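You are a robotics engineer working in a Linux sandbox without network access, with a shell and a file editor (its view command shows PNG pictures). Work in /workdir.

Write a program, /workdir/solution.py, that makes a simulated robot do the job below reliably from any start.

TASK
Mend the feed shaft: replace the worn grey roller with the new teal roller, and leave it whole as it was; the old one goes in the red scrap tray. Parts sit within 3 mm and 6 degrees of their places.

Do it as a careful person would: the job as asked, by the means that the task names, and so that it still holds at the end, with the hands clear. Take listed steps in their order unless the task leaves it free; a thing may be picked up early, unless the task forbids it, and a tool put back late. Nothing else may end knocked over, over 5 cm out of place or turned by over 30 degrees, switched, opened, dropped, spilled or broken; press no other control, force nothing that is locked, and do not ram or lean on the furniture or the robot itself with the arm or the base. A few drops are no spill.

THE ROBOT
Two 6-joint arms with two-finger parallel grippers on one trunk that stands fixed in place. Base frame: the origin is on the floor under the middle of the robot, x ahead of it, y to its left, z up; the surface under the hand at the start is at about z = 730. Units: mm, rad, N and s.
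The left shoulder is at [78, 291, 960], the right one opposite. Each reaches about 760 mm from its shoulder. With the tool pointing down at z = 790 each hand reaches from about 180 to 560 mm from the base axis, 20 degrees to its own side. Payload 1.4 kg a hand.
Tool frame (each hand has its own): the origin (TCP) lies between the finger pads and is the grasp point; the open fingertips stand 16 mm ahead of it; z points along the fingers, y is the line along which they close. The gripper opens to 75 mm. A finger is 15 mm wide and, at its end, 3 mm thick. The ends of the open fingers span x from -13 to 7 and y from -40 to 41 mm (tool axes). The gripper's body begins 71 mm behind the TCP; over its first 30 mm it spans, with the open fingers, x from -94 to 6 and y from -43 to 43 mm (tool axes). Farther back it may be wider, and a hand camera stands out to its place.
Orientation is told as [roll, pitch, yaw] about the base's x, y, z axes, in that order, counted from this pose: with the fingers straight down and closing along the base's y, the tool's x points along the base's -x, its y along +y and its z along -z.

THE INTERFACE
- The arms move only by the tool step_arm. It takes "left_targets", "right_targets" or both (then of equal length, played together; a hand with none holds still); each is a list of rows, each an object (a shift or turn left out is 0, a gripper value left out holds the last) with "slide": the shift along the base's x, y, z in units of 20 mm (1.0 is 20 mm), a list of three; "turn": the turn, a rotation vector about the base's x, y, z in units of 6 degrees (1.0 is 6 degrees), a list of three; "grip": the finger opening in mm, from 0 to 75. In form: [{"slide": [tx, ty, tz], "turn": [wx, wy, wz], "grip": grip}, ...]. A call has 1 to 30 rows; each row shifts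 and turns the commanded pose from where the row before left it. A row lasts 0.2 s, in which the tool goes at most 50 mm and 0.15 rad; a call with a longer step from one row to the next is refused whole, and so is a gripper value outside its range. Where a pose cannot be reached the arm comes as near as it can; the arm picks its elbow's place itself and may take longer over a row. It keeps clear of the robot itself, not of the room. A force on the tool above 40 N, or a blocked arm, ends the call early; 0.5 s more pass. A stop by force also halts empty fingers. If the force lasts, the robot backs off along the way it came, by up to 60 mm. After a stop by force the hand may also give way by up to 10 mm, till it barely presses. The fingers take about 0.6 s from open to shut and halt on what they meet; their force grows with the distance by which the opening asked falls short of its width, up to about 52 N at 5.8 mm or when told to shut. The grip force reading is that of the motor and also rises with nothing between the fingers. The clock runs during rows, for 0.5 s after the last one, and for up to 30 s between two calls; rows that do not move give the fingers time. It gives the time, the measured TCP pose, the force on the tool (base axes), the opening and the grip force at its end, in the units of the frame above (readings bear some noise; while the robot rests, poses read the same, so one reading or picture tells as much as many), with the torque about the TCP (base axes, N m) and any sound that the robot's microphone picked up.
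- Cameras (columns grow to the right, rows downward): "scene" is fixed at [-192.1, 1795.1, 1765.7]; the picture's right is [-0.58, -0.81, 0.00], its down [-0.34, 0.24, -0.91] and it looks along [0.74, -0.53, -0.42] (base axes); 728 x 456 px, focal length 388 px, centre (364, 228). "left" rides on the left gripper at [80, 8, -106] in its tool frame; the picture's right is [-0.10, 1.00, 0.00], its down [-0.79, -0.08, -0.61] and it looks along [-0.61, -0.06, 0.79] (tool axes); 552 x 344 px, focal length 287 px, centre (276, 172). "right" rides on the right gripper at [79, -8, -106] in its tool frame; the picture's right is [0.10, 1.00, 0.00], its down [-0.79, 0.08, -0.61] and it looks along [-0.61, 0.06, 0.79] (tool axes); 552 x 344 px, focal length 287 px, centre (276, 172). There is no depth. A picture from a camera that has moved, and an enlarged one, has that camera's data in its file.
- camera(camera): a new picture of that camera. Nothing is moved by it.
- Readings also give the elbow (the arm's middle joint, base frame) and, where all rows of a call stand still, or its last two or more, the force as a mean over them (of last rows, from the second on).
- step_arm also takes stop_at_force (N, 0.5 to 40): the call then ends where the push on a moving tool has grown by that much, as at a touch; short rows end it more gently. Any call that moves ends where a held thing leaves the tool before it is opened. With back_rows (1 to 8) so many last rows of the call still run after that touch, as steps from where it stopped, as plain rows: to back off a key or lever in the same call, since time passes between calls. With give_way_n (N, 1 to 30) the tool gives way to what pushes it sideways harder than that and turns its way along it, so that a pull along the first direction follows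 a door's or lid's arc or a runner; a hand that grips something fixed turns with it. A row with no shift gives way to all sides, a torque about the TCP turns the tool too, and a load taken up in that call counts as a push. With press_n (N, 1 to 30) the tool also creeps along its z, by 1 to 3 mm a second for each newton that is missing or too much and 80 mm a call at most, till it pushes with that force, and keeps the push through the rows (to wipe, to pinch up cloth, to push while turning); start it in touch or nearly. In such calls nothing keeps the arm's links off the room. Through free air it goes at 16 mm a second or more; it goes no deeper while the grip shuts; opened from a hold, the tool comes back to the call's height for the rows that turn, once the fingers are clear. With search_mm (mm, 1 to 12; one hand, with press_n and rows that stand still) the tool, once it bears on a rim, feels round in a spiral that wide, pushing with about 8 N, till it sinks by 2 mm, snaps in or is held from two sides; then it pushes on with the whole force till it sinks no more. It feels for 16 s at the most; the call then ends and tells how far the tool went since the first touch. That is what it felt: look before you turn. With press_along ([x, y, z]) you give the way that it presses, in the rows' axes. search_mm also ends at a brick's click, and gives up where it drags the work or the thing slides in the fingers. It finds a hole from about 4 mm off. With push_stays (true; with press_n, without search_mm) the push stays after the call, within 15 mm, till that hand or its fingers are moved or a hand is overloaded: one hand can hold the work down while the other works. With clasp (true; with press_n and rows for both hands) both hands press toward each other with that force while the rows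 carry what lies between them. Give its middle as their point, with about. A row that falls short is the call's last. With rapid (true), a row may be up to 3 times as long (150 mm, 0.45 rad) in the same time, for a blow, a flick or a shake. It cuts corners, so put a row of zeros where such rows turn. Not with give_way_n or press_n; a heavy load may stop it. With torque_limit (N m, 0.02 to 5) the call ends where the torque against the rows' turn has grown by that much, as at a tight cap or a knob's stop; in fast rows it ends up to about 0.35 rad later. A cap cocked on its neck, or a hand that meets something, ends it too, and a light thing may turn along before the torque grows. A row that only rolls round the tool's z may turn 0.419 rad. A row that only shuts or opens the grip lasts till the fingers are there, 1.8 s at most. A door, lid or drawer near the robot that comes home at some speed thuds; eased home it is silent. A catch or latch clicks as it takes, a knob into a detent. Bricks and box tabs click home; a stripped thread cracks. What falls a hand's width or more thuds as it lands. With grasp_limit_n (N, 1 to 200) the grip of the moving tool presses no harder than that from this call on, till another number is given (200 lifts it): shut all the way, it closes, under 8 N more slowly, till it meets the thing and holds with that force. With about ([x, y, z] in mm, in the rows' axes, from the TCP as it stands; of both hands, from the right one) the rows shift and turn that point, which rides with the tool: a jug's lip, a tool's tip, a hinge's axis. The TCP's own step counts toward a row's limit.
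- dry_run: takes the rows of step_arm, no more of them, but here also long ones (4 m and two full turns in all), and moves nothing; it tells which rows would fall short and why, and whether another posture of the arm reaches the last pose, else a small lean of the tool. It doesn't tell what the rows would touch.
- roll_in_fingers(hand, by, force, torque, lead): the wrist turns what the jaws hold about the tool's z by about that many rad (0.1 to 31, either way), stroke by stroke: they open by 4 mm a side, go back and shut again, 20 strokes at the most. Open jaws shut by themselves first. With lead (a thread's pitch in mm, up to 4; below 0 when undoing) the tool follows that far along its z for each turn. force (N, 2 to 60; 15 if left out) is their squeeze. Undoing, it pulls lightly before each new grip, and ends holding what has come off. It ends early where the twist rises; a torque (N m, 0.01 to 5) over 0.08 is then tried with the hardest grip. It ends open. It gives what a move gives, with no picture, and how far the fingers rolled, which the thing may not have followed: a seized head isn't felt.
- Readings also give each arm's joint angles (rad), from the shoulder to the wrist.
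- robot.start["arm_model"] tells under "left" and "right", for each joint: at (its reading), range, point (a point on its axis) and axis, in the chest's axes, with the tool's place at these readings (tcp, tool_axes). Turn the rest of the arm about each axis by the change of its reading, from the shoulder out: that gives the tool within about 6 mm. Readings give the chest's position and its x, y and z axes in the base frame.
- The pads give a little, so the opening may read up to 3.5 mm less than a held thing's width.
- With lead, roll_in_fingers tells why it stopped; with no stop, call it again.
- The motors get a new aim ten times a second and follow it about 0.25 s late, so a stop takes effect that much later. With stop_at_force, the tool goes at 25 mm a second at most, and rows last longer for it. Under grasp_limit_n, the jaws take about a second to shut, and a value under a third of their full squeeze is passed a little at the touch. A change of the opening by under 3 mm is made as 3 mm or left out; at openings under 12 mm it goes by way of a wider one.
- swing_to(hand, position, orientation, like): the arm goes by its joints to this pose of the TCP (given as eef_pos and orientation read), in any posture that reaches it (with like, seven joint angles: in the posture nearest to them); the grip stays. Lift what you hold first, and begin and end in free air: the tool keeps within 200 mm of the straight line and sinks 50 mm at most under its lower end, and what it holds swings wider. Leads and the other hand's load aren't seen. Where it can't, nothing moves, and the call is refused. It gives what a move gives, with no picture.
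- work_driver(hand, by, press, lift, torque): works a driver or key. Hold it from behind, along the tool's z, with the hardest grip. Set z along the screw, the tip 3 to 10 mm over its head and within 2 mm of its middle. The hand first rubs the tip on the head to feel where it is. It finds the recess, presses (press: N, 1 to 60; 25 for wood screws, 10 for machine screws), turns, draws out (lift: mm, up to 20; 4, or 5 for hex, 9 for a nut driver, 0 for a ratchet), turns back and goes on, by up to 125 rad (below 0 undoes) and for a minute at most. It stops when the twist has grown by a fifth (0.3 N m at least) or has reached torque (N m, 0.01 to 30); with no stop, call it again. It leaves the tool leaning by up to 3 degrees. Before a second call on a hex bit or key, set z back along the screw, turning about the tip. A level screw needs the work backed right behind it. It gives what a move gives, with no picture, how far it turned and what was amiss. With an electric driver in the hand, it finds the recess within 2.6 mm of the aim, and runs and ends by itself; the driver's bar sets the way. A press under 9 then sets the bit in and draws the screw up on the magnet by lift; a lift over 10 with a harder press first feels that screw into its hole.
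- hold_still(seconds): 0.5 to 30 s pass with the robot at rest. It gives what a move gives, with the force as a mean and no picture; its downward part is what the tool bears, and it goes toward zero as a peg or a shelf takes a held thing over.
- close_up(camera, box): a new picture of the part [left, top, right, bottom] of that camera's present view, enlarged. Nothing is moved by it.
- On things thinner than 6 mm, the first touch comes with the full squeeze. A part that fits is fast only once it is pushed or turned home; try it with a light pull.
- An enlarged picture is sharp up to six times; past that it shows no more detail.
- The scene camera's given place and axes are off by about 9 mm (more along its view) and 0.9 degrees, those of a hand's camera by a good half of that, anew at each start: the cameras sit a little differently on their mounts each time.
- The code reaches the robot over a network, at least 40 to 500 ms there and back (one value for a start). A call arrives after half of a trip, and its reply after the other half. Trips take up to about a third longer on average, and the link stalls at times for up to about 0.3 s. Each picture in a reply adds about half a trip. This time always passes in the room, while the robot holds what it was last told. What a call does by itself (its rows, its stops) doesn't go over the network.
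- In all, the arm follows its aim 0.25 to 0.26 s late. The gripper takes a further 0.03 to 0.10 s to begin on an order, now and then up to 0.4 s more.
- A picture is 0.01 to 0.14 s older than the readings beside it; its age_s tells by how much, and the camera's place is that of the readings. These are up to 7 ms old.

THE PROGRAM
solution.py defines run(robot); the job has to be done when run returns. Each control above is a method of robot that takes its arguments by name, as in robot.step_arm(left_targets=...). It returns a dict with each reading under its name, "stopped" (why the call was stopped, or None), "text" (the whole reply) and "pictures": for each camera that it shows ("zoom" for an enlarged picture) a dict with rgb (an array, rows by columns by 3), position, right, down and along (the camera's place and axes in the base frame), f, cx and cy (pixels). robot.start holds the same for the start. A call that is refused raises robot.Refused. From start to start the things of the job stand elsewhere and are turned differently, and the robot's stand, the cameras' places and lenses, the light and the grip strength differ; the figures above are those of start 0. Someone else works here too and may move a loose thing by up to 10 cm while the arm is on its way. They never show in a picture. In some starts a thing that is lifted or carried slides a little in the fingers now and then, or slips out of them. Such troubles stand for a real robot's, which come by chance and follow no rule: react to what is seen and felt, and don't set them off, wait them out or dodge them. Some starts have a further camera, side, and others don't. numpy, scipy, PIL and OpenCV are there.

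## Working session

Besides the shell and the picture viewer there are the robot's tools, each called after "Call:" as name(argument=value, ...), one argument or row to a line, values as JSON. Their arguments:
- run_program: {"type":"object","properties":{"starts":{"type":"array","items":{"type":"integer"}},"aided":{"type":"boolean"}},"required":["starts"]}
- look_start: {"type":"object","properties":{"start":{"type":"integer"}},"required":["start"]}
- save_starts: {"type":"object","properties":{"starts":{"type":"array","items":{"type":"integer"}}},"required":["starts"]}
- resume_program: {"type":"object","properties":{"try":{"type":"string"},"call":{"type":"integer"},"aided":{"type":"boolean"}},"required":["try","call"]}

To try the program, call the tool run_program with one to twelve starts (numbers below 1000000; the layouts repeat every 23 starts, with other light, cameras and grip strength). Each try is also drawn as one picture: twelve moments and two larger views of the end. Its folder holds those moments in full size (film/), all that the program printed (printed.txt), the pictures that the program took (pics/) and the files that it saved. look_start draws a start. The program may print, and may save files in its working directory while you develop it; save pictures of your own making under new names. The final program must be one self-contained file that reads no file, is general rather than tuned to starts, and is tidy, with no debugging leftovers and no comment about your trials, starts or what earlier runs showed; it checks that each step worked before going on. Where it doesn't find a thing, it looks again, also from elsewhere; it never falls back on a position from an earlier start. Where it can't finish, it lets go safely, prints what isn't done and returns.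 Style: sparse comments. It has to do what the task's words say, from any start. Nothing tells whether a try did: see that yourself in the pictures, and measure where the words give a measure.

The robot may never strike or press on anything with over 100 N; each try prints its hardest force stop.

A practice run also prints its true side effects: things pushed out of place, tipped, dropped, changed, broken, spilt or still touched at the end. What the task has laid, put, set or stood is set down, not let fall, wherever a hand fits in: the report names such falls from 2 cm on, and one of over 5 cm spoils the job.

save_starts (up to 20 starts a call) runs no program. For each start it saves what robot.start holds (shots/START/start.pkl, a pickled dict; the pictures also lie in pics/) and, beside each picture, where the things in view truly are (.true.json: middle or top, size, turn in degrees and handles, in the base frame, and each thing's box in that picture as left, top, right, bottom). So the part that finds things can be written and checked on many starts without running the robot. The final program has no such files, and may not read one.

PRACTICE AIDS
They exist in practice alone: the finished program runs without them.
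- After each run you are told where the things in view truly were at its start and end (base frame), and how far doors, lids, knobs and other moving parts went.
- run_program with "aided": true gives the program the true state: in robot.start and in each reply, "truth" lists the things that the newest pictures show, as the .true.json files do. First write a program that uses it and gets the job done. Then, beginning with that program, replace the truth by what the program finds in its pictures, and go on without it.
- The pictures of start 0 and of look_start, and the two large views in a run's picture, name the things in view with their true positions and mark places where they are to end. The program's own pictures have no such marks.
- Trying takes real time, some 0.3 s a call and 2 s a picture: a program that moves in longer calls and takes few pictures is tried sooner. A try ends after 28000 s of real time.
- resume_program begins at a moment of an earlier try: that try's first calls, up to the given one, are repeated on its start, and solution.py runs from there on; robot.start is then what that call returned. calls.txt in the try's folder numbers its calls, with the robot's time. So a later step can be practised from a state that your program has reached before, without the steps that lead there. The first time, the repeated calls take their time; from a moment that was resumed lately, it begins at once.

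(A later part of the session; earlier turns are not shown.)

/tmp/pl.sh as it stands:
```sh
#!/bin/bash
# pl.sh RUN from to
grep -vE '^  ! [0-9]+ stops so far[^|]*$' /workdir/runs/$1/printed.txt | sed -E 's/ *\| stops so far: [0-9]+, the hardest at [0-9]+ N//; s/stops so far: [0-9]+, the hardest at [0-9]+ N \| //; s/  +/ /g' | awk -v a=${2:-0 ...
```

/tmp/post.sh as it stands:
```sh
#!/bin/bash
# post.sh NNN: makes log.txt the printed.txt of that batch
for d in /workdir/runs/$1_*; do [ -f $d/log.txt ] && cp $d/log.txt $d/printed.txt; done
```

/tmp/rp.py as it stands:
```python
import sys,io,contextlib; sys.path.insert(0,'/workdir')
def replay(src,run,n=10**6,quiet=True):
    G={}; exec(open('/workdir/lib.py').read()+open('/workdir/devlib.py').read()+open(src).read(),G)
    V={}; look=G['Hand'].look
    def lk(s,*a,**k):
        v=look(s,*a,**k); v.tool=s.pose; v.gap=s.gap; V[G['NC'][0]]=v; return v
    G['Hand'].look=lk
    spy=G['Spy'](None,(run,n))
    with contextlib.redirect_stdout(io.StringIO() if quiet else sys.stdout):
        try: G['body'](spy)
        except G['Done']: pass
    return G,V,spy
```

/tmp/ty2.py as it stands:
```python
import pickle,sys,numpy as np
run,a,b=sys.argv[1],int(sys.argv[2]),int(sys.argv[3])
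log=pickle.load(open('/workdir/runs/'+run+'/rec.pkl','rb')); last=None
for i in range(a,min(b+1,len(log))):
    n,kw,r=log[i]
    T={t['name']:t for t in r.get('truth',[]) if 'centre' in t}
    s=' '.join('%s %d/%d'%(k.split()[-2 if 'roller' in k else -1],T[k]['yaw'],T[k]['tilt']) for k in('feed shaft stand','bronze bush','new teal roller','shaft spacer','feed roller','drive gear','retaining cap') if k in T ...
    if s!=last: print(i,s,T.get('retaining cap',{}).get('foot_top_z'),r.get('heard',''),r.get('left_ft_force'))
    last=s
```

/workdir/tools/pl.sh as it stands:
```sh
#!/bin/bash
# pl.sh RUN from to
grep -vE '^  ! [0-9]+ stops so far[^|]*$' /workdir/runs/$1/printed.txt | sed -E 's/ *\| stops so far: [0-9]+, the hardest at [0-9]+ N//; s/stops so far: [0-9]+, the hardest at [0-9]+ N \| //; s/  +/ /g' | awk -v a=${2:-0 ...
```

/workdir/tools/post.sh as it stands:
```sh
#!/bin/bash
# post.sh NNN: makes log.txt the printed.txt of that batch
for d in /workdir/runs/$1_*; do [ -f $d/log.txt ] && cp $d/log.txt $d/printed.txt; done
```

Call:
run_program(
  starts=[31,37,38,49,51,54,42,47],
  aided=true,
)

```text
start 31: the program ran to its end; ended at 877 s after 477 calls; force stops 0; side effects: fs cap is still touched; picture: runs/050_start31/film.png
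truly, at the start (base frame, mm): feed shaft stand middle [479.0, 37.0, 792.0], turned -136.0 degrees; new teal roller middle [434.0, -271.0, 754.0], turned 71.0 degrees; shaft spacer middle [479.0, 37.0, 798.0], turned -136.0 degrees; feed roller middle [479.0, 37.0, 819.0], turned -136.0 degrees; drive gear middle [479.0, 37.0, 839.0], turned -136.0 degrees; retaining cap middle [479.0, 37.0, 854.0], turned -136.0 degrees; worn grey roller middle [481.0, 34.0, 775.0], turned -136.0 degrees; scrap top [546.0, 205.0, 734.0], turned -114.0 degrees; red scrap tray middle [546.0, 205.0, 746.0], turned -114.0 degrees; roller board middle [505.0, -227.0, 734.0], turned -105.0 degrees
truly, at the end (base frame, mm): feed shaft stand middle [479.0, 36.0, 792.0], turned -136.0 degrees; bronze bush middle [479.0, 36.0, 755.0], turned -136.0 degrees; new teal roller middle [482.0, 33.0, 775.0], turned -136.0 degrees; shaft spacer middle [479.0, 36.0, 798.0], turned -136.0 degrees; feed roller middle [479.0, 36.0, 819.0], turned -136.0 degrees; drive gear middle [479.0, 36.0, 839.0], turned -138.0 degrees; retaining cap middle [479.0, 37.0, 866.0], turned -136.0 degrees; worn grey roller middle [548.0, 205.0, 749.0], turned -100.0 degrees; scrap top [547.0, 205.0, 734.0], turned -114.0 degrees; red scrap tray middle [547.0, 205.0, 746.0], turned -114.0 degrees; roller board middle [505.0, -227.0, 734.0], turned -105.0 degrees; feed shaft leaflet middle [795.0, 105.0, 863.0], turned -93.0 degrees
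[477] END Done() ['work', 'step', 'put_on', 'thread']

start 37: the program ran to its end; ended at 733 s after 475 calls; force stops 0; side effects: fs cap is still touched; picture: runs/050_start37/film.png
truly, at the start (base frame, mm): feed shaft stand middle [473.0, 148.0, 792.0], turned -91.0 degrees; new teal roller middle [398.0, -24.0, 754.0], turned 161.0 degrees; shaft spacer middle [473.0, 148.0, 798.0], turned -91.0 degrees; feed roller middle [473.0, 148.0, 819.0], turned -91.0 degrees; drive gear middle [473.0, 148.0, 839.0], turned -91.0 degrees; retaining cap middle [473.0, 148.0, 854.0], turned -91.0 degrees; worn grey roller middle [476.0, 148.0, 775.0], turned -91.0 degrees; scrap top [422.0, 336.0, 734.0], turned -95.0 degrees; roller board middle [380.0, -96.0, 734.0], turned -73.0 degrees; red scrap tray middle [422.0, 336.0, 746.0], turned -95.0 degrees; feed shaft leaflet middle [665.0, 167.0, 863.0], turned -95.0 degrees
truly, at the end (base frame, mm): feed shaft stand middle [473.0, 148.0, 792.0], turned -91.0 degrees; bronze bush middle [473.0, 149.0, 755.0], turned -105.0 degrees; new teal roller middle [476.0, 147.0, 775.0], turned -103.0 degrees; shaft spacer middle [473.0, 148.0, 798.0], turned -105.0 degrees; feed roller middle [473.0, 148.0, 819.0], turned -114.0 degrees; drive gear middle [473.0, 148.0, 839.0], turned -90.0 degrees; retaining cap middle [473.0, 151.0, 866.0], turned -90.0 degrees; worn grey roller middle [425.0, 341.0, 749.0], turned -64.0 degrees; scrap top [424.0, 337.0, 734.0], turned -95.0 degrees; feed shaft leaflet middle [665.0, 167.0, 863.0], turned -95.0 degrees; roller board middle [381.0, -96.0, 734.0], turned -73.0 degrees; red scrap tray middle [424.0, 337.0, 746.0], turned -95.0 degrees; school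 goods board middle [580.0, 400.0, 569.0], turned -90.0 degrees
Setback: the new teal roller isn't on its seat
[475] END Done() ['work', 'step', 'put_on', 'thread']

start 38: the program ran to its end; ended at 813 s after 474 calls; force stops 0; side effects: fs cap is still touched; picture: runs/050_start38/film.png
truly, at the start (base frame, mm): feed shaft stand middle [470.0, 191.0, 792.0], turned -55.0 degrees; new teal roller middle [450.0, -90.0, 754.0], turned 39.0 degrees; shaft spacer middle [470.0, 191.0, 798.0], turned -55.0 degrees; feed roller middle [470.0, 191.0, 819.0], turned -55.0 degrees; drive gear middle [470.0, 191.0, 839.0], turned -55.0 degrees; retaining cap middle [470.0, 191.0, 854.0], turned -55.0 degrees; worn grey roller middle [473.0, 193.0, 775.0], turned -55.0 degrees; scrap top [521.0, 351.0, 734.0], turned -72.0 degrees; roller board middle [502.0, -15.0, 734.0], turned -82.0 degrees; red scrap tray middle [521.0, 351.0, 746.0], turned -72.0 degrees
truly, at the end (base frame, mm): feed shaft stand middle [471.0, 191.0, 792.0], turned -55.0 degrees; bronze bush middle [471.0, 191.0, 755.0], turned -55.0 degrees; new teal roller middle [474.0, 193.0, 775.0], turned -55.0 degrees; shaft spacer middle [471.0, 191.0, 798.0], turned -59.0 degrees; feed roller middle [471.0, 191.0, 819.0], turned -55.0 degrees; drive gear middle [471.0, 191.0, 839.0], turned -50.0 degrees; retaining cap middle [473.0, 190.0, 867.0], turned -55.0 degrees; worn grey roller middle [521.0, 353.0, 749.0], turned 8.0 degrees; scrap top [523.0, 351.0, 734.0], turned -72.0 degrees; roller board middle [502.0, -15.0, 734.0], turned -82.0 degrees; red scrap tray middle [523.0, 351.0, 746.0], turned -72.0 degrees; feed shaft leaflet middle [774.0, 167.0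, 863.0], turned -86.0 degrees
[474] END Done() ['work', 'step', 'put_on', 'thread']

start 49: the program ran to its end; ended at 806 s after 474 calls; force stops 0; side effects: fs cap is still touched; picture: runs/050_start49/film.png
truly, at the start (base frame, mm): feed shaft stand middle [466.0, -89.0, 792.0], turned -143.0 degrees; new teal roller middle [435.0, -288.0, 754.0], turned -26.0 degrees; shaft spacer middle [466.0, -89.0, 798.0], turned -143.0 degrees; feed roller middle [466.0, -89.0, 819.0], turned -143.0 degrees; drive gear middle [466.0, -89.0, 839.0], turned -143.0 degrees; retaining cap middle [466.0, -89.0, 854.0], turned -143.0 degrees; worn grey roller middle [468.0, -92.0, 775.0], turned -143.0 degrees; scrap top [541.0, 163.0, 734.0], turned -92.0 degrees; roller board middle [465.0, -308.0, 734.0], turned -84.0 degrees; red scrap tray middle [541.0, 163.0, 746.0], turned -92.0 degrees
truly, at the end (base frame, mm): feed shaft stand middle [466.0, -89.0, 792.0], turned -143.0 degrees; bronze bush middle [467.0, -89.0, 755.0], turned -144.0 degrees; new teal roller middle [469.0, -93.0, 775.0], turned -143.0 degrees; shaft spacer middle [466.0, -90.0, 798.0], turned -143.0 degrees; feed roller middle [466.0, -90.0, 819.0], turned -143.0 degrees; drive gear middle [466.0, -89.0, 839.0], turned -145.0 degrees; retaining cap middle [465.0, -90.0, 867.0], turned -142.0 degrees; worn grey roller middle [544.0, 164.0, 749.0], turned -107.0 degrees; scrap top [542.0, 163.0, 734.0], turned -92.0 degrees; roller board middle [465.0, -308.0, 734.0], turned -84.0 degrees; red scrap tray middle [542.0, 163.0, 746.0], turned -92.0 degrees; feed shaft leaflet middle [766.0, -152.0, 863.0], turned -80.0 degrees
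[474] END Done() ['work', 'step', 'put_on', 'thread']

start 51: the program ran to its end; ended at 727 s after 469 calls; force stops 0; side effects: fs cap is still touched; picture: runs/050_start51/film.png
truly, at the start (base frame, mm): feed shaft stand middle [464.0, 80.0, 792.0], turned -99.0 degrees; new teal roller middle [591.0, -199.0, 752.0], turned 153.0 degrees; feed roller middle [464.0, 80.0, 819.0], turned -99.0 degrees; drive gear middle [464.0, 80.0, 839.0], turned -99.0 degrees; retaining cap middle [464.0, 80.0, 854.0], turned -99.0 degrees; worn grey roller middle [467.0, 79.0, 775.0], turned -99.0 degrees; scrap top [513.0, 288.0, 734.0], turned -78.0 degrees; red scrap tray middle [513.0, 288.0, 746.0], turned -78.0 degrees; roller board middle [490.0, -129.0, 734.0], turned -80.0 degrees
truly, at the end (base frame, mm): feed shaft stand middle [464.0, 80.0, 792.0], turned -99.0 degrees; bronze bush middle [464.0, 80.0, 755.0], turned -102.0 degrees; new teal roller middle [468.0, 79.0, 775.0], turned -101.0 degrees; shaft spacer middle [464.0, 80.0, 798.0], turned -101.0 degrees; feed roller middle [464.0, 79.0, 819.0], turned -97.0 degrees; drive gear middle [464.0, 80.0, 839.0], turned -84.0 degrees; retaining cap middle [460.0, 80.0, 866.0], turned -102.0 degrees; worn grey roller middle [518.0, 288.0, 749.0], turned -71.0 degrees; scrap top [515.0, 288.0, 734.0], turned -78.0 degrees; roller board middle [490.0, -128.0, 734.0], turned -80.0 degrees; red scrap tray middle [515.0, 288.0, 746.0], turned -78.0 degrees; feed shaft leaflet middle [771.0, 77.0, 863.0], turned -94.0 degrees
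[469] END Done() ['work', 'step', 'put_on', 'thread']

start 54: the program ran to its end; ended at 757 s after 454 calls; force stops 0; side effects: fs cap is still touched; picture: runs/050_start54/film.png
truly, at the start (base frame, mm): feed shaft stand middle [479.0, 37.0, 792.0], turned -136.0 degrees; new teal roller middle [434.0, -271.0, 754.0], turned 71.0 degrees; shaft spacer middle [479.0, 37.0, 798.0], turned -136.0 degrees; feed roller middle [479.0, 37.0, 819.0], turned -136.0 degrees; drive gear middle [479.0, 37.0, 839.0], turned -136.0 degrees; retaining cap middle [479.0, 37.0, 854.0], turned -136.0 degrees; worn grey roller middle [481.0, 34.0, 775.0], turned -136.0 degrees; scrap top [546.0, 205.0, 734.0], turned -114.0 degrees; roller board middle [505.0, -227.0, 734.0], turned -105.0 degrees; red scrap tray middle [546.0, 205.0, 746.0], turned -114.0 degrees
truly, at the end (base frame, mm): feed shaft stand middle [479.0, 36.0, 792.0], turned -136.0 degrees; bronze bush middle [479.0, 36.0, 755.0], turned -135.0 degrees; new teal roller middle [482.0, 33.0, 775.0], turned -135.0 degrees; shaft spacer middle [479.0, 36.0, 798.0], turned -135.0 degrees; feed roller middle [479.0, 36.0, 819.0], turned -135.0 degrees; drive gear middle [479.0, 36.0, 839.0], turned -134.0 degrees; retaining cap middle [483.0, 36.0, 865.0], turned -137.0 degrees; worn grey roller middle [551.0, 205.0, 749.0], turned -100.0 degrees; scrap top [547.0, 205.0, 734.0], turned -114.0 degrees; red scrap tray middle [547.0, 205.0, 746.0], turned -114.0 degrees; roller board middle [505.0, -227.0, 734.0], turned -105.0 degrees; feed shaft leaflet middle [795.0, 105.0, 863.0], turned -93.0 degrees
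[454] END Done() ['work', 'step', 'put_on', 'thread']

start 42: the program ran to its end; ended at 848 s after 481 calls; force stops 0; side effects: fs cap is still touched; picture: runs/050_start42/film.png
truly, at the start (base frame, mm): feed shaft stand middle [478.0, 106.0, 792.0], turned -153.0 degrees; new teal roller middle [494.0, -103.0, 754.0], turned -151.0 degrees; feed roller middle [478.0, 106.0, 819.0], turned -153.0 degrees; drive gear middle [478.0, 106.0, 839.0], turned -153.0 degrees; worn grey roller middle [480.0, 103.0, 775.0], turned -153.0 degrees; scrap top [579.0, 323.0, 734.0], turned -67.0 degrees; red scrap tray middle [579.0, 323.0, 746.0], turned -67.0 degrees; roller board middle [533.0, -147.0, 734.0], turned -102.0 degrees
truly, at the end (base frame, mm): feed shaft stand middle [480.0, 107.0, 792.0], turned -152.0 degrees; bronze bush middle [480.0, 108.0, 755.0], turned -149.0 degrees; new teal roller middle [482.0, 104.0, 775.0], turned -154.0 degrees; shaft spacer middle [480.0, 107.0, 798.0], turned -147.0 degrees; feed roller middle [480.0, 107.0, 819.0], turned -146.0 degrees; drive gear middle [480.0, 107.0, 839.0], turned -130.0 degrees; retaining cap middle [479.0, 107.0, 866.0], turned -148.0 degrees; worn grey roller middle [583.0, 321.0, 749.0], turned -105.0 degrees; scrap top [580.0, 323.0, 734.0], turned -67.0 degrees; roller board middle [534.0, -147.0, 734.0], turned -102.0 degrees; red scrap tray middle [580.0, 323.0, 746.0], turned -67.0 degrees; feed shaft leaflet middle [782.0, 149.0, 863.0], turned -91.0 degrees
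[481] END Done() ['work', 'step', 'put_on', 'thread']

start 47: the program ran to its end; ended at 802 s after 462 calls; force stops 0; side effects: fs cap is still touched; picture: runs/050_start47/film.png
truly, at the start (base frame, mm): feed shaft stand middle [480.0, 20.0, 792.0], turned -81.0 degrees; new teal roller middle [491.0, -262.0, 754.0], turned -4.0 degrees; drive gear middle [480.0, 20.0, 839.0], turned -81.0 degrees; retaining cap middle [480.0, 20.0, 854.0], turned -81.0 degrees; worn grey roller middle [484.0, 20.0, 775.0], turned -81.0 degrees; scrap top [521.0, 194.0, 734.0], turned -125.0 degrees; red scrap tray middle [521.0, 194.0, 746.0], turned -125.0 degrees; roller board middle [546.0, -271.0, 734.0], turned -97.0 degrees
truly, at the end (base frame, mm): feed shaft stand middle [481.0, 19.0, 792.0], turned -81.0 degrees; bronze bush middle [481.0, 20.0, 755.0], turned -82.0 degrees; new teal roller middle [485.0, 20.0, 775.0], turned -81.0 degrees; shaft spacer middle [481.0, 19.0, 798.0], turned -79.0 degrees; feed roller middle [481.0, 19.0, 819.0], turned -79.0 degrees; drive gear middle [481.0, 19.0, 839.0], turned -82.0 degrees; retaining cap middle [478.0, 21.0, 865.0], turned -81.0 degrees; worn grey roller middle [525.0, 196.0, 749.0], turned -82.0 degrees; scrap top [522.0, 194.0, 734.0], turned -125.0 degrees; red scrap tray middle [522.0, 194.0, 746.0], turned -125.0 degrees; feed shaft leaflet middle [779.0, 92.0, 863.0], turned -97.0 degrees; roller board middle [546.0, -272.0, 734.0], turned -96.0 degrees
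[462] END Done() ['work', 'step', 'put_on', 'thread']
```

```bash
cd /workdir; /tmp/post.sh 050; for r in runs/050_*; do echo $r; grep -h "\] R " $r/log.txt | sed -E 's/\[0 0 0 0 0\]/-/g; s/  +/ /g' | cut -c1-120; done
```

```text
runs/050_start31
[315] R W off 1.3 gear +0 down [ 0 0 0 -1 -1] up - tilt 0 0 F 2 122.9 119.7 118.4
[330] R W off 1.1 gear -1 down - up - tilt 0 1 F 2 122.1 120.0 119.2
[344] R W off 1.1 gear -1 down [ 0 0 0 0 -1] up - tilt 1 0 F 1 124.1 121.4 118.8
[368] R W off 1.5 gear -2 down - up - tilt 0 1 F 0 121.2 120.0 118.4
[379] R A off 1.2 gear -2 down - up - tilt 1 1 F 1 120.2
[390] R A off 1.0 gear -2 down - up - tilt 1 1 F 1 119.4
[405] R A off 1.0 gear -2 down - up - tilt 1 0 F 3 118.0
[417] R A off 1.7 gear -2 down - up - tilt 0 1 F 9 121.9 117.4
[436] R S off 1.4 gear -2 down - up - tilt 1 0 F 7 117.7
[451] R S off 0.7 gear -2 down - up - tilt 1 1 F 8 117.7
[462] R S off 1.6 gear -2 down - up - tilt 1 1 F 8 117.4
[477] R S off 0.6 gear -2 down - up - tilt 1 0 F 6 117.5
runs/050_start37
[314] R W off 0.6 gear +1 down - up - tilt 0 0 F 1 121.8 120.0 119.1
[333] R W off 1.3 gear +1 down - up - tilt 0 0 F 4 121.9 120.1 118.6
[350] R W off 1.4 gear +1 down - up - tilt 0 0 F 7 122.3 119.7 118.4
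[366] R W off 0.4 gear +1 down - up - tilt 0 0 F 1 121.9 119.8 118.6
[381] R A off 0.5 gear +1 down - up - tilt 0 0 F 2 120.0
[396] R A off 0.8 gear +1 down - up - tilt 0 0 F -0 119.2
[408] R A off 1.4 gear +1 down - up - tilt 0 1 F 11 122.1 117.6
[419] R A off 0.8 gear +1 down - up - tilt 0 0 F 2 119.9
[434] R S off 1.1 gear +1 down - up - tilt 0 1 F 5 117.8
[449] R S off 1.2 gear +1 down - up - tilt 1 1 F 5 117.8
[460] R S off 1.1 gear +1 down - up - tilt 1 1 F 6 118.4
[475] R S off 1.2 gear +1 down - up - tilt 0 1 F 5 118.0
runs/050_start38
[325] R W off 1.2 gear +0 down [ 0 0 0 0 -1] up - tilt 0 0 F 5 121.8 120.0 118.1
[341] R W off 0.8 gear -1 down - up - tilt 1 1 F 2 122.2 120.8 119.0
[356] R W off 0.6 gear -1 down - up - tilt 1 1 F 1 122.4 121.4 118.5
[372] R W off 0.7 gear -1 down - up - tilt 1 1 F 3 121.8 119.8 118.6
[384] R A off 1.3 gear -1 down - up - tilt 1 1 F 5 121.4 118.1
[399] R A off 0.9 gear -1 down - up [ 0 0 -1 0 0] tilt 0 1 F 2 119.8
[414] R A off 0.8 gear -1 down - up - tilt 1 1 F 1 120.3
[426] R A off 1.2 gear -1 down - up - tilt 1 1 F 10 121.5 117.6
[437] R S off 0.7 gear -1 down - up - tilt 1 1 F 10 117.6
[452] R S off 0.4 gear -1 down [0 1 1 1 1] up - tilt 1 1 F 7 117.9
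[463] R S off 1.1 gear +0 down [ 0 -1 0 -1 0] up - tilt 1 1 F 8 117.7
[474] R S off 1.1 gear +0 down [0 0 0 0 5] up - tilt 1 1 F 7 117.6
runs/050_start42
[306] R W off 0.7 gear +0 down - up - tilt 2 1 F 1 121.6 120.4 119.0
[332] R W off 1.5 gear +0 down - up - tilt 1 1 F 1 122.6 121.2 118.7
[351] R W off 0.4 gear +0 down - up - tilt 1 1 F 2 120.5 119.7 118.6
[368] R W off 1.4 gear +0 down - up - tilt 1 1 F 2 121.4 119.6 118.8
[385] R A off 0.8 gear +0 down - up - tilt 1 1 F 5 122.4 121.3 118.0
[397] R A off 1.1 gear +0 down - up - tilt 1 1 F 11 121.7 117.5
[413] R A off 0.5 gear +0 down - up - tilt 1 1 F -0 121.6 119.0
[429] R A off 0.8 gear +0 down - up - tilt 1 1 F 2 122.6 119.3
[444] R S off 1.0 gear +0 down - up - tilt 1 1 F 8 118.1
[455] R S off 1.6 gear +0 down [-1 0 0 0 0] up - tilt 1 2 F 6 118.7
[470] R S off 1.0 gear +0 down - up - tilt 1 1 F 7 117.9
[481] R S off 0.2 gear +0 down [ 1 0 3 5 22] up - tilt 1 1 F 5 118.2
runs/050_start47
[317] R W off 0.9 gear +0 down - up - tilt 0 1 F 1 123.0 121.1 118.7
[332] R W off 1.4 gear +0 down - up - tilt 0 0 F 2 122.7 121.7 119.2
[349] R W off 1.7 gear +0 down - up - tilt 0 1 F 2 121.9 120.2 118.7
[363] R W off 1.6 gear +0 down - up - tilt 1 1 F 1 122.8 121.0 119.1
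[375] R A off 0.8 gear +0 down - up - tilt 1 1 F 8 121.4 117.9
[387] R A off 0.9 gear +0 down - up - tilt 1 1 F 9 121.7 117.5
[403] R A off 1.4 gear +0 down - up - tilt 1 1 F 12 122.0 117.6
[414] R A off 0.4 gear +0 down - up - tilt 1 1 F 6 118.2
[425] R S off 1.6 gear +0 down [ 0 0 -1 -1 -1] up - tilt 1 1 F 3 117.9
[436] R S off 1.3 gear -1 down - up - tilt 0 1 F 4 118.0
[447] R S off 1.7 gear -1 down - up - tilt 1 1 F 7 118.2
[462] R S off 1.1 gear -1 down - up - tilt 1 1 F 4 118.0
runs/050_start49
[319] R W off 0.6 gear -1 down - up [0 0 1 1 1] tilt 1 1 F 2 120.9 118.6
[340] R W off 0.5 gear +0 down [ 0 0 0 -1 0] up [ 0 0 0 0 -1] tilt 1 1 F 1 119.9 119.7 119.3
[355] R W off 0.8 gear -1 down [ 0 0 0 -1 -1] up - tilt 1 1 F 0 122.0 121.5 118.8
[372] R W off 1.5 gear -2 down - up - tilt 1 1 F 0 121.5 119.6 118.2
[385] R A off 0.7 gear -2 down - up - tilt 1 1 F 3 121.7 120.7 118.0
[400] R A off 1.3 gear -2 down - up - tilt 1 1 F 0 120.4
[415] R A off 0.6 gear -2 down - up - tilt 1 1 F 2 118.3
[426] R A off 1.6 gear -2 down - up - tilt 1 1 F 2 118.0
[437] R S off 1.2 gear -2 down - up - tilt 1 0 F 7 117.4
[448] R S off 1.6 gear -2 down - up - tilt 1 0 F 4 117.1
[459] R S off 1.6 gear -2 down - up - tilt 1 0 F 8 116.7
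[474] R S off 1.0 gear -2 down - up - tilt 1 0 F 6 117.2
runs/050_start51
[337] R W off 1.1 gear +1 down - up - tilt 1 1 F 7 121.9 119.5 118.4
[351] R W off 0.6 gear +1 down - up - tilt 1 1 F 2 122.1 120.4 119.3
[365] R W off 1.1 gear +1 down - up - tilt 1 1 F 1 123.8 121.4 118.8
[380] R W off 0.2 gear +1 down - up - tilt 1 1 F 7 122.0 119.7 117.9
[392] R A off 1.3 gear +1 down - up - tilt 1 1 F 7 121.6 118.0
[403] R A off 1.2 gear +1 down - up - tilt 1 1 F 8 118.0
[414] R A off 0.5 gear +1 down - up - tilt 1 1 F 8 117.6
[425] R A off 0.4 gear +1 down - up - tilt 1 1 F 2 118.7
[436] R S off 0.7 gear +1 down [ 0 0 0 -2 14] up - tilt 1 2 F 8 118.0
[447] R S off 0.9 gear +15 down - up - tilt 0 2 F 6 117.9
[458] R S off 1.6 gear +15 down - up - tilt 0 1 F 5 118.0
[469] R S off 1.5 gear +15 down - up - tilt 0 1 F 6 118.5
runs/050_start54
[316] R W off 1.6 gear +2 down [0 0 0 1 0] up - tilt 0 0 F 2 121.7 119.7 118.4
[330] R W off 0.6 gear +2 down - up - tilt 0 0 F 1 123.6 121.0 118.9
[344] R W off 0.6 gear +2 down - up - tilt 0 0 F 1 123.7 121.1 119.0
[361] R W off 1.2 gear +2 down - up - tilt 0 0 F 1 121.8 120.5 119.0
[372] R A off 0.6 gear +2 down - up - tilt 0 0 F 2 118.5
[383] R A off 0.6 gear +2 down - up - tilt 0 0 F 3 118.4
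[395] R A off 0.9 gear +2 down - up - tilt 1 0 F 9 122.0 117.8
[406] R A off 1.1 gear +2 down - up - tilt 1 1 F 2 120.3
[417] R S off 1.2 gear +2 down - up - tilt 0 0 F 5 117.6
[428] R S off 1.6 gear +2 down - up - tilt 1 0 F 6 117.9
[443] R S off 1.2 gear +2 down - up - tilt 1 1 F 9 117.9
[454] R S off 0.6 gear +2 down - up - tilt 1 1 F 9 117.3
```

```bash
cd /workdir; python3 /tmp/yt.py $(ls runs | grep ^050) | cut -c1-260; /tmp/pl.sh 050_start37 150 215; python3 /tmp/ty2.py 050_start37 170 215
```

```text
050_start31 0S+0 0g+0 0w+0 |off-cap |off-gear |off-feed |off-spacer |off-grey |R-teal |teal |put_on 191t+0 |spacer |put_on |feed |put_on |gear |put_on |cap |put_on 342g-2
050_start37 0S+0 0g+0 0w+0 |off-cap |off-gear 85g+2 |off-feed |off-spacer |off-grey |teal |put_on 184t+2 |spacer |put_on |feed |put_on 250t-12 |gear |put_on |cap |put_on
050_start38 0S+0 0g+0 0w+0 |off-cap |off-gear |off-feed |off-spacer |off-grey |R-teal |teal |put_on 189t+0 |spacer |put_on |feed |put_on |gear |put_on |cap |put_on 473g+5
050_start42 0S+0 0g+0 0w+0 |off-cap |off-gear |off-feed |off-spacer 120w+3 |off-grey |teal |put_on 177t-1 |spacer |put_on |feed |put_on |gear |put_on |cap |put_on 480g+23
050_start47 0S+0 0g+0 0w+0 |off-cap |off-gear |off-feed |off-spacer |off-grey |R-teal |teal |put_on 201t-1 203t+1 |spacer |put_on |feed |put_on |gear |put_on |cap |put_on
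050_start49 0S+0 0g+0 0w+0 |off-cap |off-gear |off-feed |off-spacer |off-grey |R-teal |teal |put_on 203t+0 |spacer |put_on |feed |put_on |gear |put_on |cap |put_on 352g-2
050_start51 0S+0 0g+0 0w+0 |off-cap |off-gear |off-feed |off-spacer 128w-2 |off-grey |R-teal |teal |put_on 213t+0 214t-2 |spacer |put_on |feed |put_on |gear |put_on |cap |put_on 435g+15
050_start54 0S+0 0g+0 0w+0 |off-cap |off-gear |off-feed |off-spacer |off-grey |R-teal |teal |put_on 196t+1 |spacer |put_on |feed |put_on |gear |put_on 283g+2 |cap |put_on
[150] see_load <[ 7.7 -3.5 27.1] tilt [-31.5 12. ] z-0.81 yaw 159> q [0.67 0.67] F [ 2. 0. -1.] gap 34.8
[152] see_load <[ 7. -3.7 26.8] tilt [-31.4 12. ] z-0.81 yaw 159> q [0.65 0.64] F [-1. -1. 1.] gap 34.8
 ! 154 stopped in row 21 []
[154] touch_down -0.7 q [] F [ 1. -0. -1.] gap 34.8
[158] find_tray [432.12 327.64 734. ] q [] F [-2. -0. -1.] gap 54.8
[158] pick L teal G(yaw -180 pitch 36)
[161] sight True <[401.5 -37.3 741.3] tilt [0. 0.1] yaw 72> q [0.55] F [-0. 0. 2.] gap 54.8
[167] close_on q [] F [ 3. -2. 1.] gap 34.8
[169] see_load <[10.4 1.6 23.6] tilt [-33.7 -0.5] z-0.81 yaw -179> q [0.35 0.33 0.32] F [ 1. -1. -1.] gap 34.8
[169] put_on L
[173] sight_stand q [0.86] F [-1. 0. 2.] gap 75.0
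[173] watch True q [0.86] F [-1. 0. 2.] gap 75.0
[175] see_load <[10.1 0.6 24.3] tilt [-33.7 -1.2] z-0.81 yaw -178> q [0.38 0.27 0.27] F [ 0. -1. 1.] gap 34.8
[178] gauge <[ 5.9 -1.2 131.2] tilt [-0.6 -0.2] yaw -0> q [0.9 0.9 0.92] F [1. 0. 1.] gap 34.8
[182] gauge <[ 0.9 0.4 128.8] tilt [-0.5 -0.1] yaw -0> q [0.94 0.92 0.92] F [-0. 0. 2.] gap 34.8
[183] feel_down <[ 0.1 -0.8 100.2] tilt [-0.4 0.1] yaw 0> q [] F [ 1. -0. 1.] gap 34.8
[183] threaded True q [] F [ 1. -0. 1.] gap 34.8
[184] feel_down <[-0.8 -1.5 30. ] tilt [-0.3 0.3] yaw 0> q [] F [-3. 1. 8.] gap 34.8
[187] sight_stand q [0.54] F [ 2. -0. -1.] gap 54.8
[187] seated False q [0.26]
Setback: the new teal roller isn't on its seat
[187] recover
[197] seated True q [0.82]
[197] find_stand <[479.4 135.2 731.1] tilt [0.1 0.2] yaw 179> [432.12 327.64 734. ] 1 q [0.77 0.8 0.82]
[197] pick L spacer G(yaw -220 pitch 30)
[200] sight True <[368.4 105.1 731.1] tilt [-0. -0.] yaw 178> q [0.87] F [-1. -0. 2.] gap 34.8
[204] close_on q [] F [-1. -2. 3.] gap 13.6
[206] see_load <[ 4.3 -2.9 20.2] tilt [-22.1 18.5] z-0.86 yaw 140> q [0.73 0.73] F [ 3. -0. -1.] gap 13.6
[206] put_on L
[210] sight_stand q [0.9] F [-3. -4. 0.] gap 75.0
[210] watch True q [0.9] F [-3. -4. 0.] gap 75.0
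[212] see_load <[ 4.4 -3.3 20.4] tilt [-22.1 18.5] z-0.86 yaw 140> q [0.72 0.72] F [-0. 0. 1.] gap 13.6
[215] gauge <[ -2.8 -0.5 130.2] tilt [-0.3 0. ] yaw 0> q [0.93 0.9 0.93] F [-1. -0. 1.] gap 13.6
170 stand -91/0 bush -91/0 teal -91/1 spacer -93/0 feed -82/0 gear -66/0 cap -95/0 [730.0, 744.0]  [-1.2, 0.2, 1.0]
176 stand -91/0 bush -91/0 teal -90/1 spacer -93/0 feed -82/0 gear -66/0 cap -95/0 [730.0, 744.0]  [0.6, 0.5, 0.9]
179 stand -91/0 bush -91/0 teal -90/0 spacer -93/0 feed -82/0 gear -66/0 cap -95/0 [730.0, 744.0]  [-3.1, 1.5, -0.4]
180 stand -91/0 bush -91/0 teal -90/1 spacer -93/0 feed -82/0 gear -66/0 cap -95/0 [730.0, 744.0]  [-0.5, 0.2, 1.7]
183 stand -91/0 bush -91/0 teal -89/0 spacer -93/0 feed -82/0 gear -66/0 cap -95/0 [730.0, 744.0]  [0.8, -0.4, 1.1]
194 stand -91/0 bush -91/0 teal -89/0 feed -82/0 gear -66/0 cap -95/0 [730.0, 744.0]  None
197 stand -91/0 bush -91/0 teal -89/0 spacer -93/0 feed -82/0 gear -66/0 cap -95/0 [730.0, 744.0]  None
205 stand -91/0 bush -91/0 teal -89/0 spacer -92/0 feed -82/0 gear -66/0 cap -95/0 [730.0, 744.0]  [2.7, -0.4, -1.2]
207 stand -91/0 bush -91/0 teal -89/0 spacer -91/1 feed -82/0 gear -66/0 cap -95/0 [730.0, 744.0]  [-0.3, -0.1, 2.0]
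209 stand -91/0 bush -91/0 teal -89/0 spacer -91/0 feed -82/0 gear -66/0 cap -95/0 [730.0, 744.0]  [-0.2, 0.3, 0.9]
210 stand -91/0 bush -91/0 teal -89/0 feed -82/0 gear -66/0 cap -95/0 [730.0, 744.0]  None
212 stand -91/0 teal -89/0 spacer -91/0 feed -82/0 gear -66/0 cap -95/0 [730.0, 744.0]  None
215 stand -91/0 bush -91/0 teal -89/0 spacer -91/0 feed -82/0 gear -66/0 cap -95/0 [730.0, 744.0]  None
```

```bash
cd /workdir; /tmp/pl.sh 050_start37 240 258; python3 /tmp/ty2.py 050_start37 244 256; python3 rp.py runs/050_start37 187:b 187:-1 c2 x1 2>&1 | tail -5; cat rp.py | head -40
```

```text
[240] see_load <[ 4.4 -3. 24.1] tilt [-22.3 18.6] z-0.86 yaw 140> q [0.7 0.71] F [-0. -0. 2.] gap 22.9
[243] gauge <[ -2.1 0.1 131.3] tilt [0.3 0.5] yaw -0> q [0.87 0.75 0.88] F [-0. -1. 1.] gap 22.9
[247] gauge <[ -0.4 -0.1 129. ] tilt [0.1 0.2] yaw -0> q [0.92 0.76 0.88] F [ 0. -0. 2.] gap 22.9
[248] feel_down <[ -0.6 -0.5 101.2] tilt [0. 0.2] yaw 0> q [] F [-0. -0. 2.] gap 22.9
[248] threaded True q [] F [-0. -0. 2.] gap 22.9
[249] feel_down <[ 0.2 0.3 76.8] tilt [0. 0.] yaw -0> q [] F [-3. 1. 7.] gap 22.9
[252] sight_stand q [0.54] F [ 0. -1. -2.] gap 42.9
[252] seated True q [0.92]
[252] pick L gear G(yaw -225 pitch 30)
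[256] sight True <[393.7 164. 730.8] tilt [-0. -0.] yaw -157> q [0.74] F [ 1. -1. 1.] gap 53.9
244 stand -91/0 bush -91/0 teal -89/0 spacer -91/0 feed -100/1 gear -66/0 cap -95/0 [730.0, 744.0]  [5.0, -2.1, 0.3]
246 stand -91/0 teal -89/0 spacer -91/0 feed -100/1 gear -66/0 cap -95/0 [730.0, 744.0]  None
247 stand -91/0 bush -91/0 teal -89/0 spacer -91/0 feed -100/1 gear -66/0 cap -95/0 [730.0, 744.0]  None
249 stand -91/0 bush -91/0 teal -89/0 spacer -91/1 feed -100/1 gear -66/0 cap -95/0 [730.0, 744.0]  [-2.6, 1.3, 6.8]
250 stand -91/0 bush -105/0 teal -103/0 spacer -105/0 feed -114/0 gear -66/0 cap -95/0 [730.0, 744.0]  [-3.2, 1.2, 0.3]
256 stand -91/0 bush -105/0 teal -103/0 feed -114/0 gear -66/0 cap -95/0 [730.0, 744.0]  None
187 [478.7 133.3 738.1] tilt [0.1 0.1] yaw 179 q 0.54 share 0.68
187 [478.4 133.2 765.3] tilt [0.1 0.1] yaw 179 q 0.26 share 1.00
"""rp.py RUN call[:k,k|:b] ... [cN] [xS] : draws the fits that RUN made at those calls to v/a.png (N columns, crop share S)."""
import sys,pickle,numpy as np
def namespace():
    G={}; exec(open('/workdir/lib.py').read()+'\n'+open('/workdir/devlib.py').read(),G); return G
def picture(G,log,call):
    p=list(log[call][2]['pictures'].values())[0]
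    return dict(p,rgb=G['cv2'].imdecode(np.frombuffer(p['rgb'],'u1'),1),call=call)
if __name__=='__main__':
    G=namespace(); run=sys.argv[1]; log=pickle.load(open(run+'/rec.pkl','rb')); fits=pickle.load(open(run+'/states.pkl','rb'))[1]
    cols=next((int(a[1:]) for a in sys.argv[2:] if a[0]=='c'),3); crop=next((float(a[1:]) for a in sys.argv[2:] if a[0]=='x'),1); ims=[]
    for c in [a for a in sys.argv[2:] if a[0].isdigit()]:
        c,_,k=c.partition(':'); fs=[f for f in fits if f[0]==int(c)]
        fs=[max(fs,key=lambda f:f[4])] if k=='b' else [fs[int(x)] for x in k.split(',')] if k else fs
        for n,vs,shape,pose,q,share in fs:
            shape,pose=G['wet'](shape),G['wet'](pose)
            for call,cam,blocks in vs:
                im=G['overlay'](G['View'](picture(G,log,call),G['wet'](cam),blocks),shape,pose)
                m=int(im.shape[1]*(1-crop)/2); im=im[:,m:im.shape[1]-m].copy()
                G['cv2'].putText(im,'%d q%.2f'%(call,q),(3,14),0,.5,(0,255,255)); ims.append(im)
            print(n,G['ps'](pose),'q %.2f share %.2f'%(q,share))
    G['sheet'](ims,'/workdir/v/a.png',min(cols,len(ims)))
```

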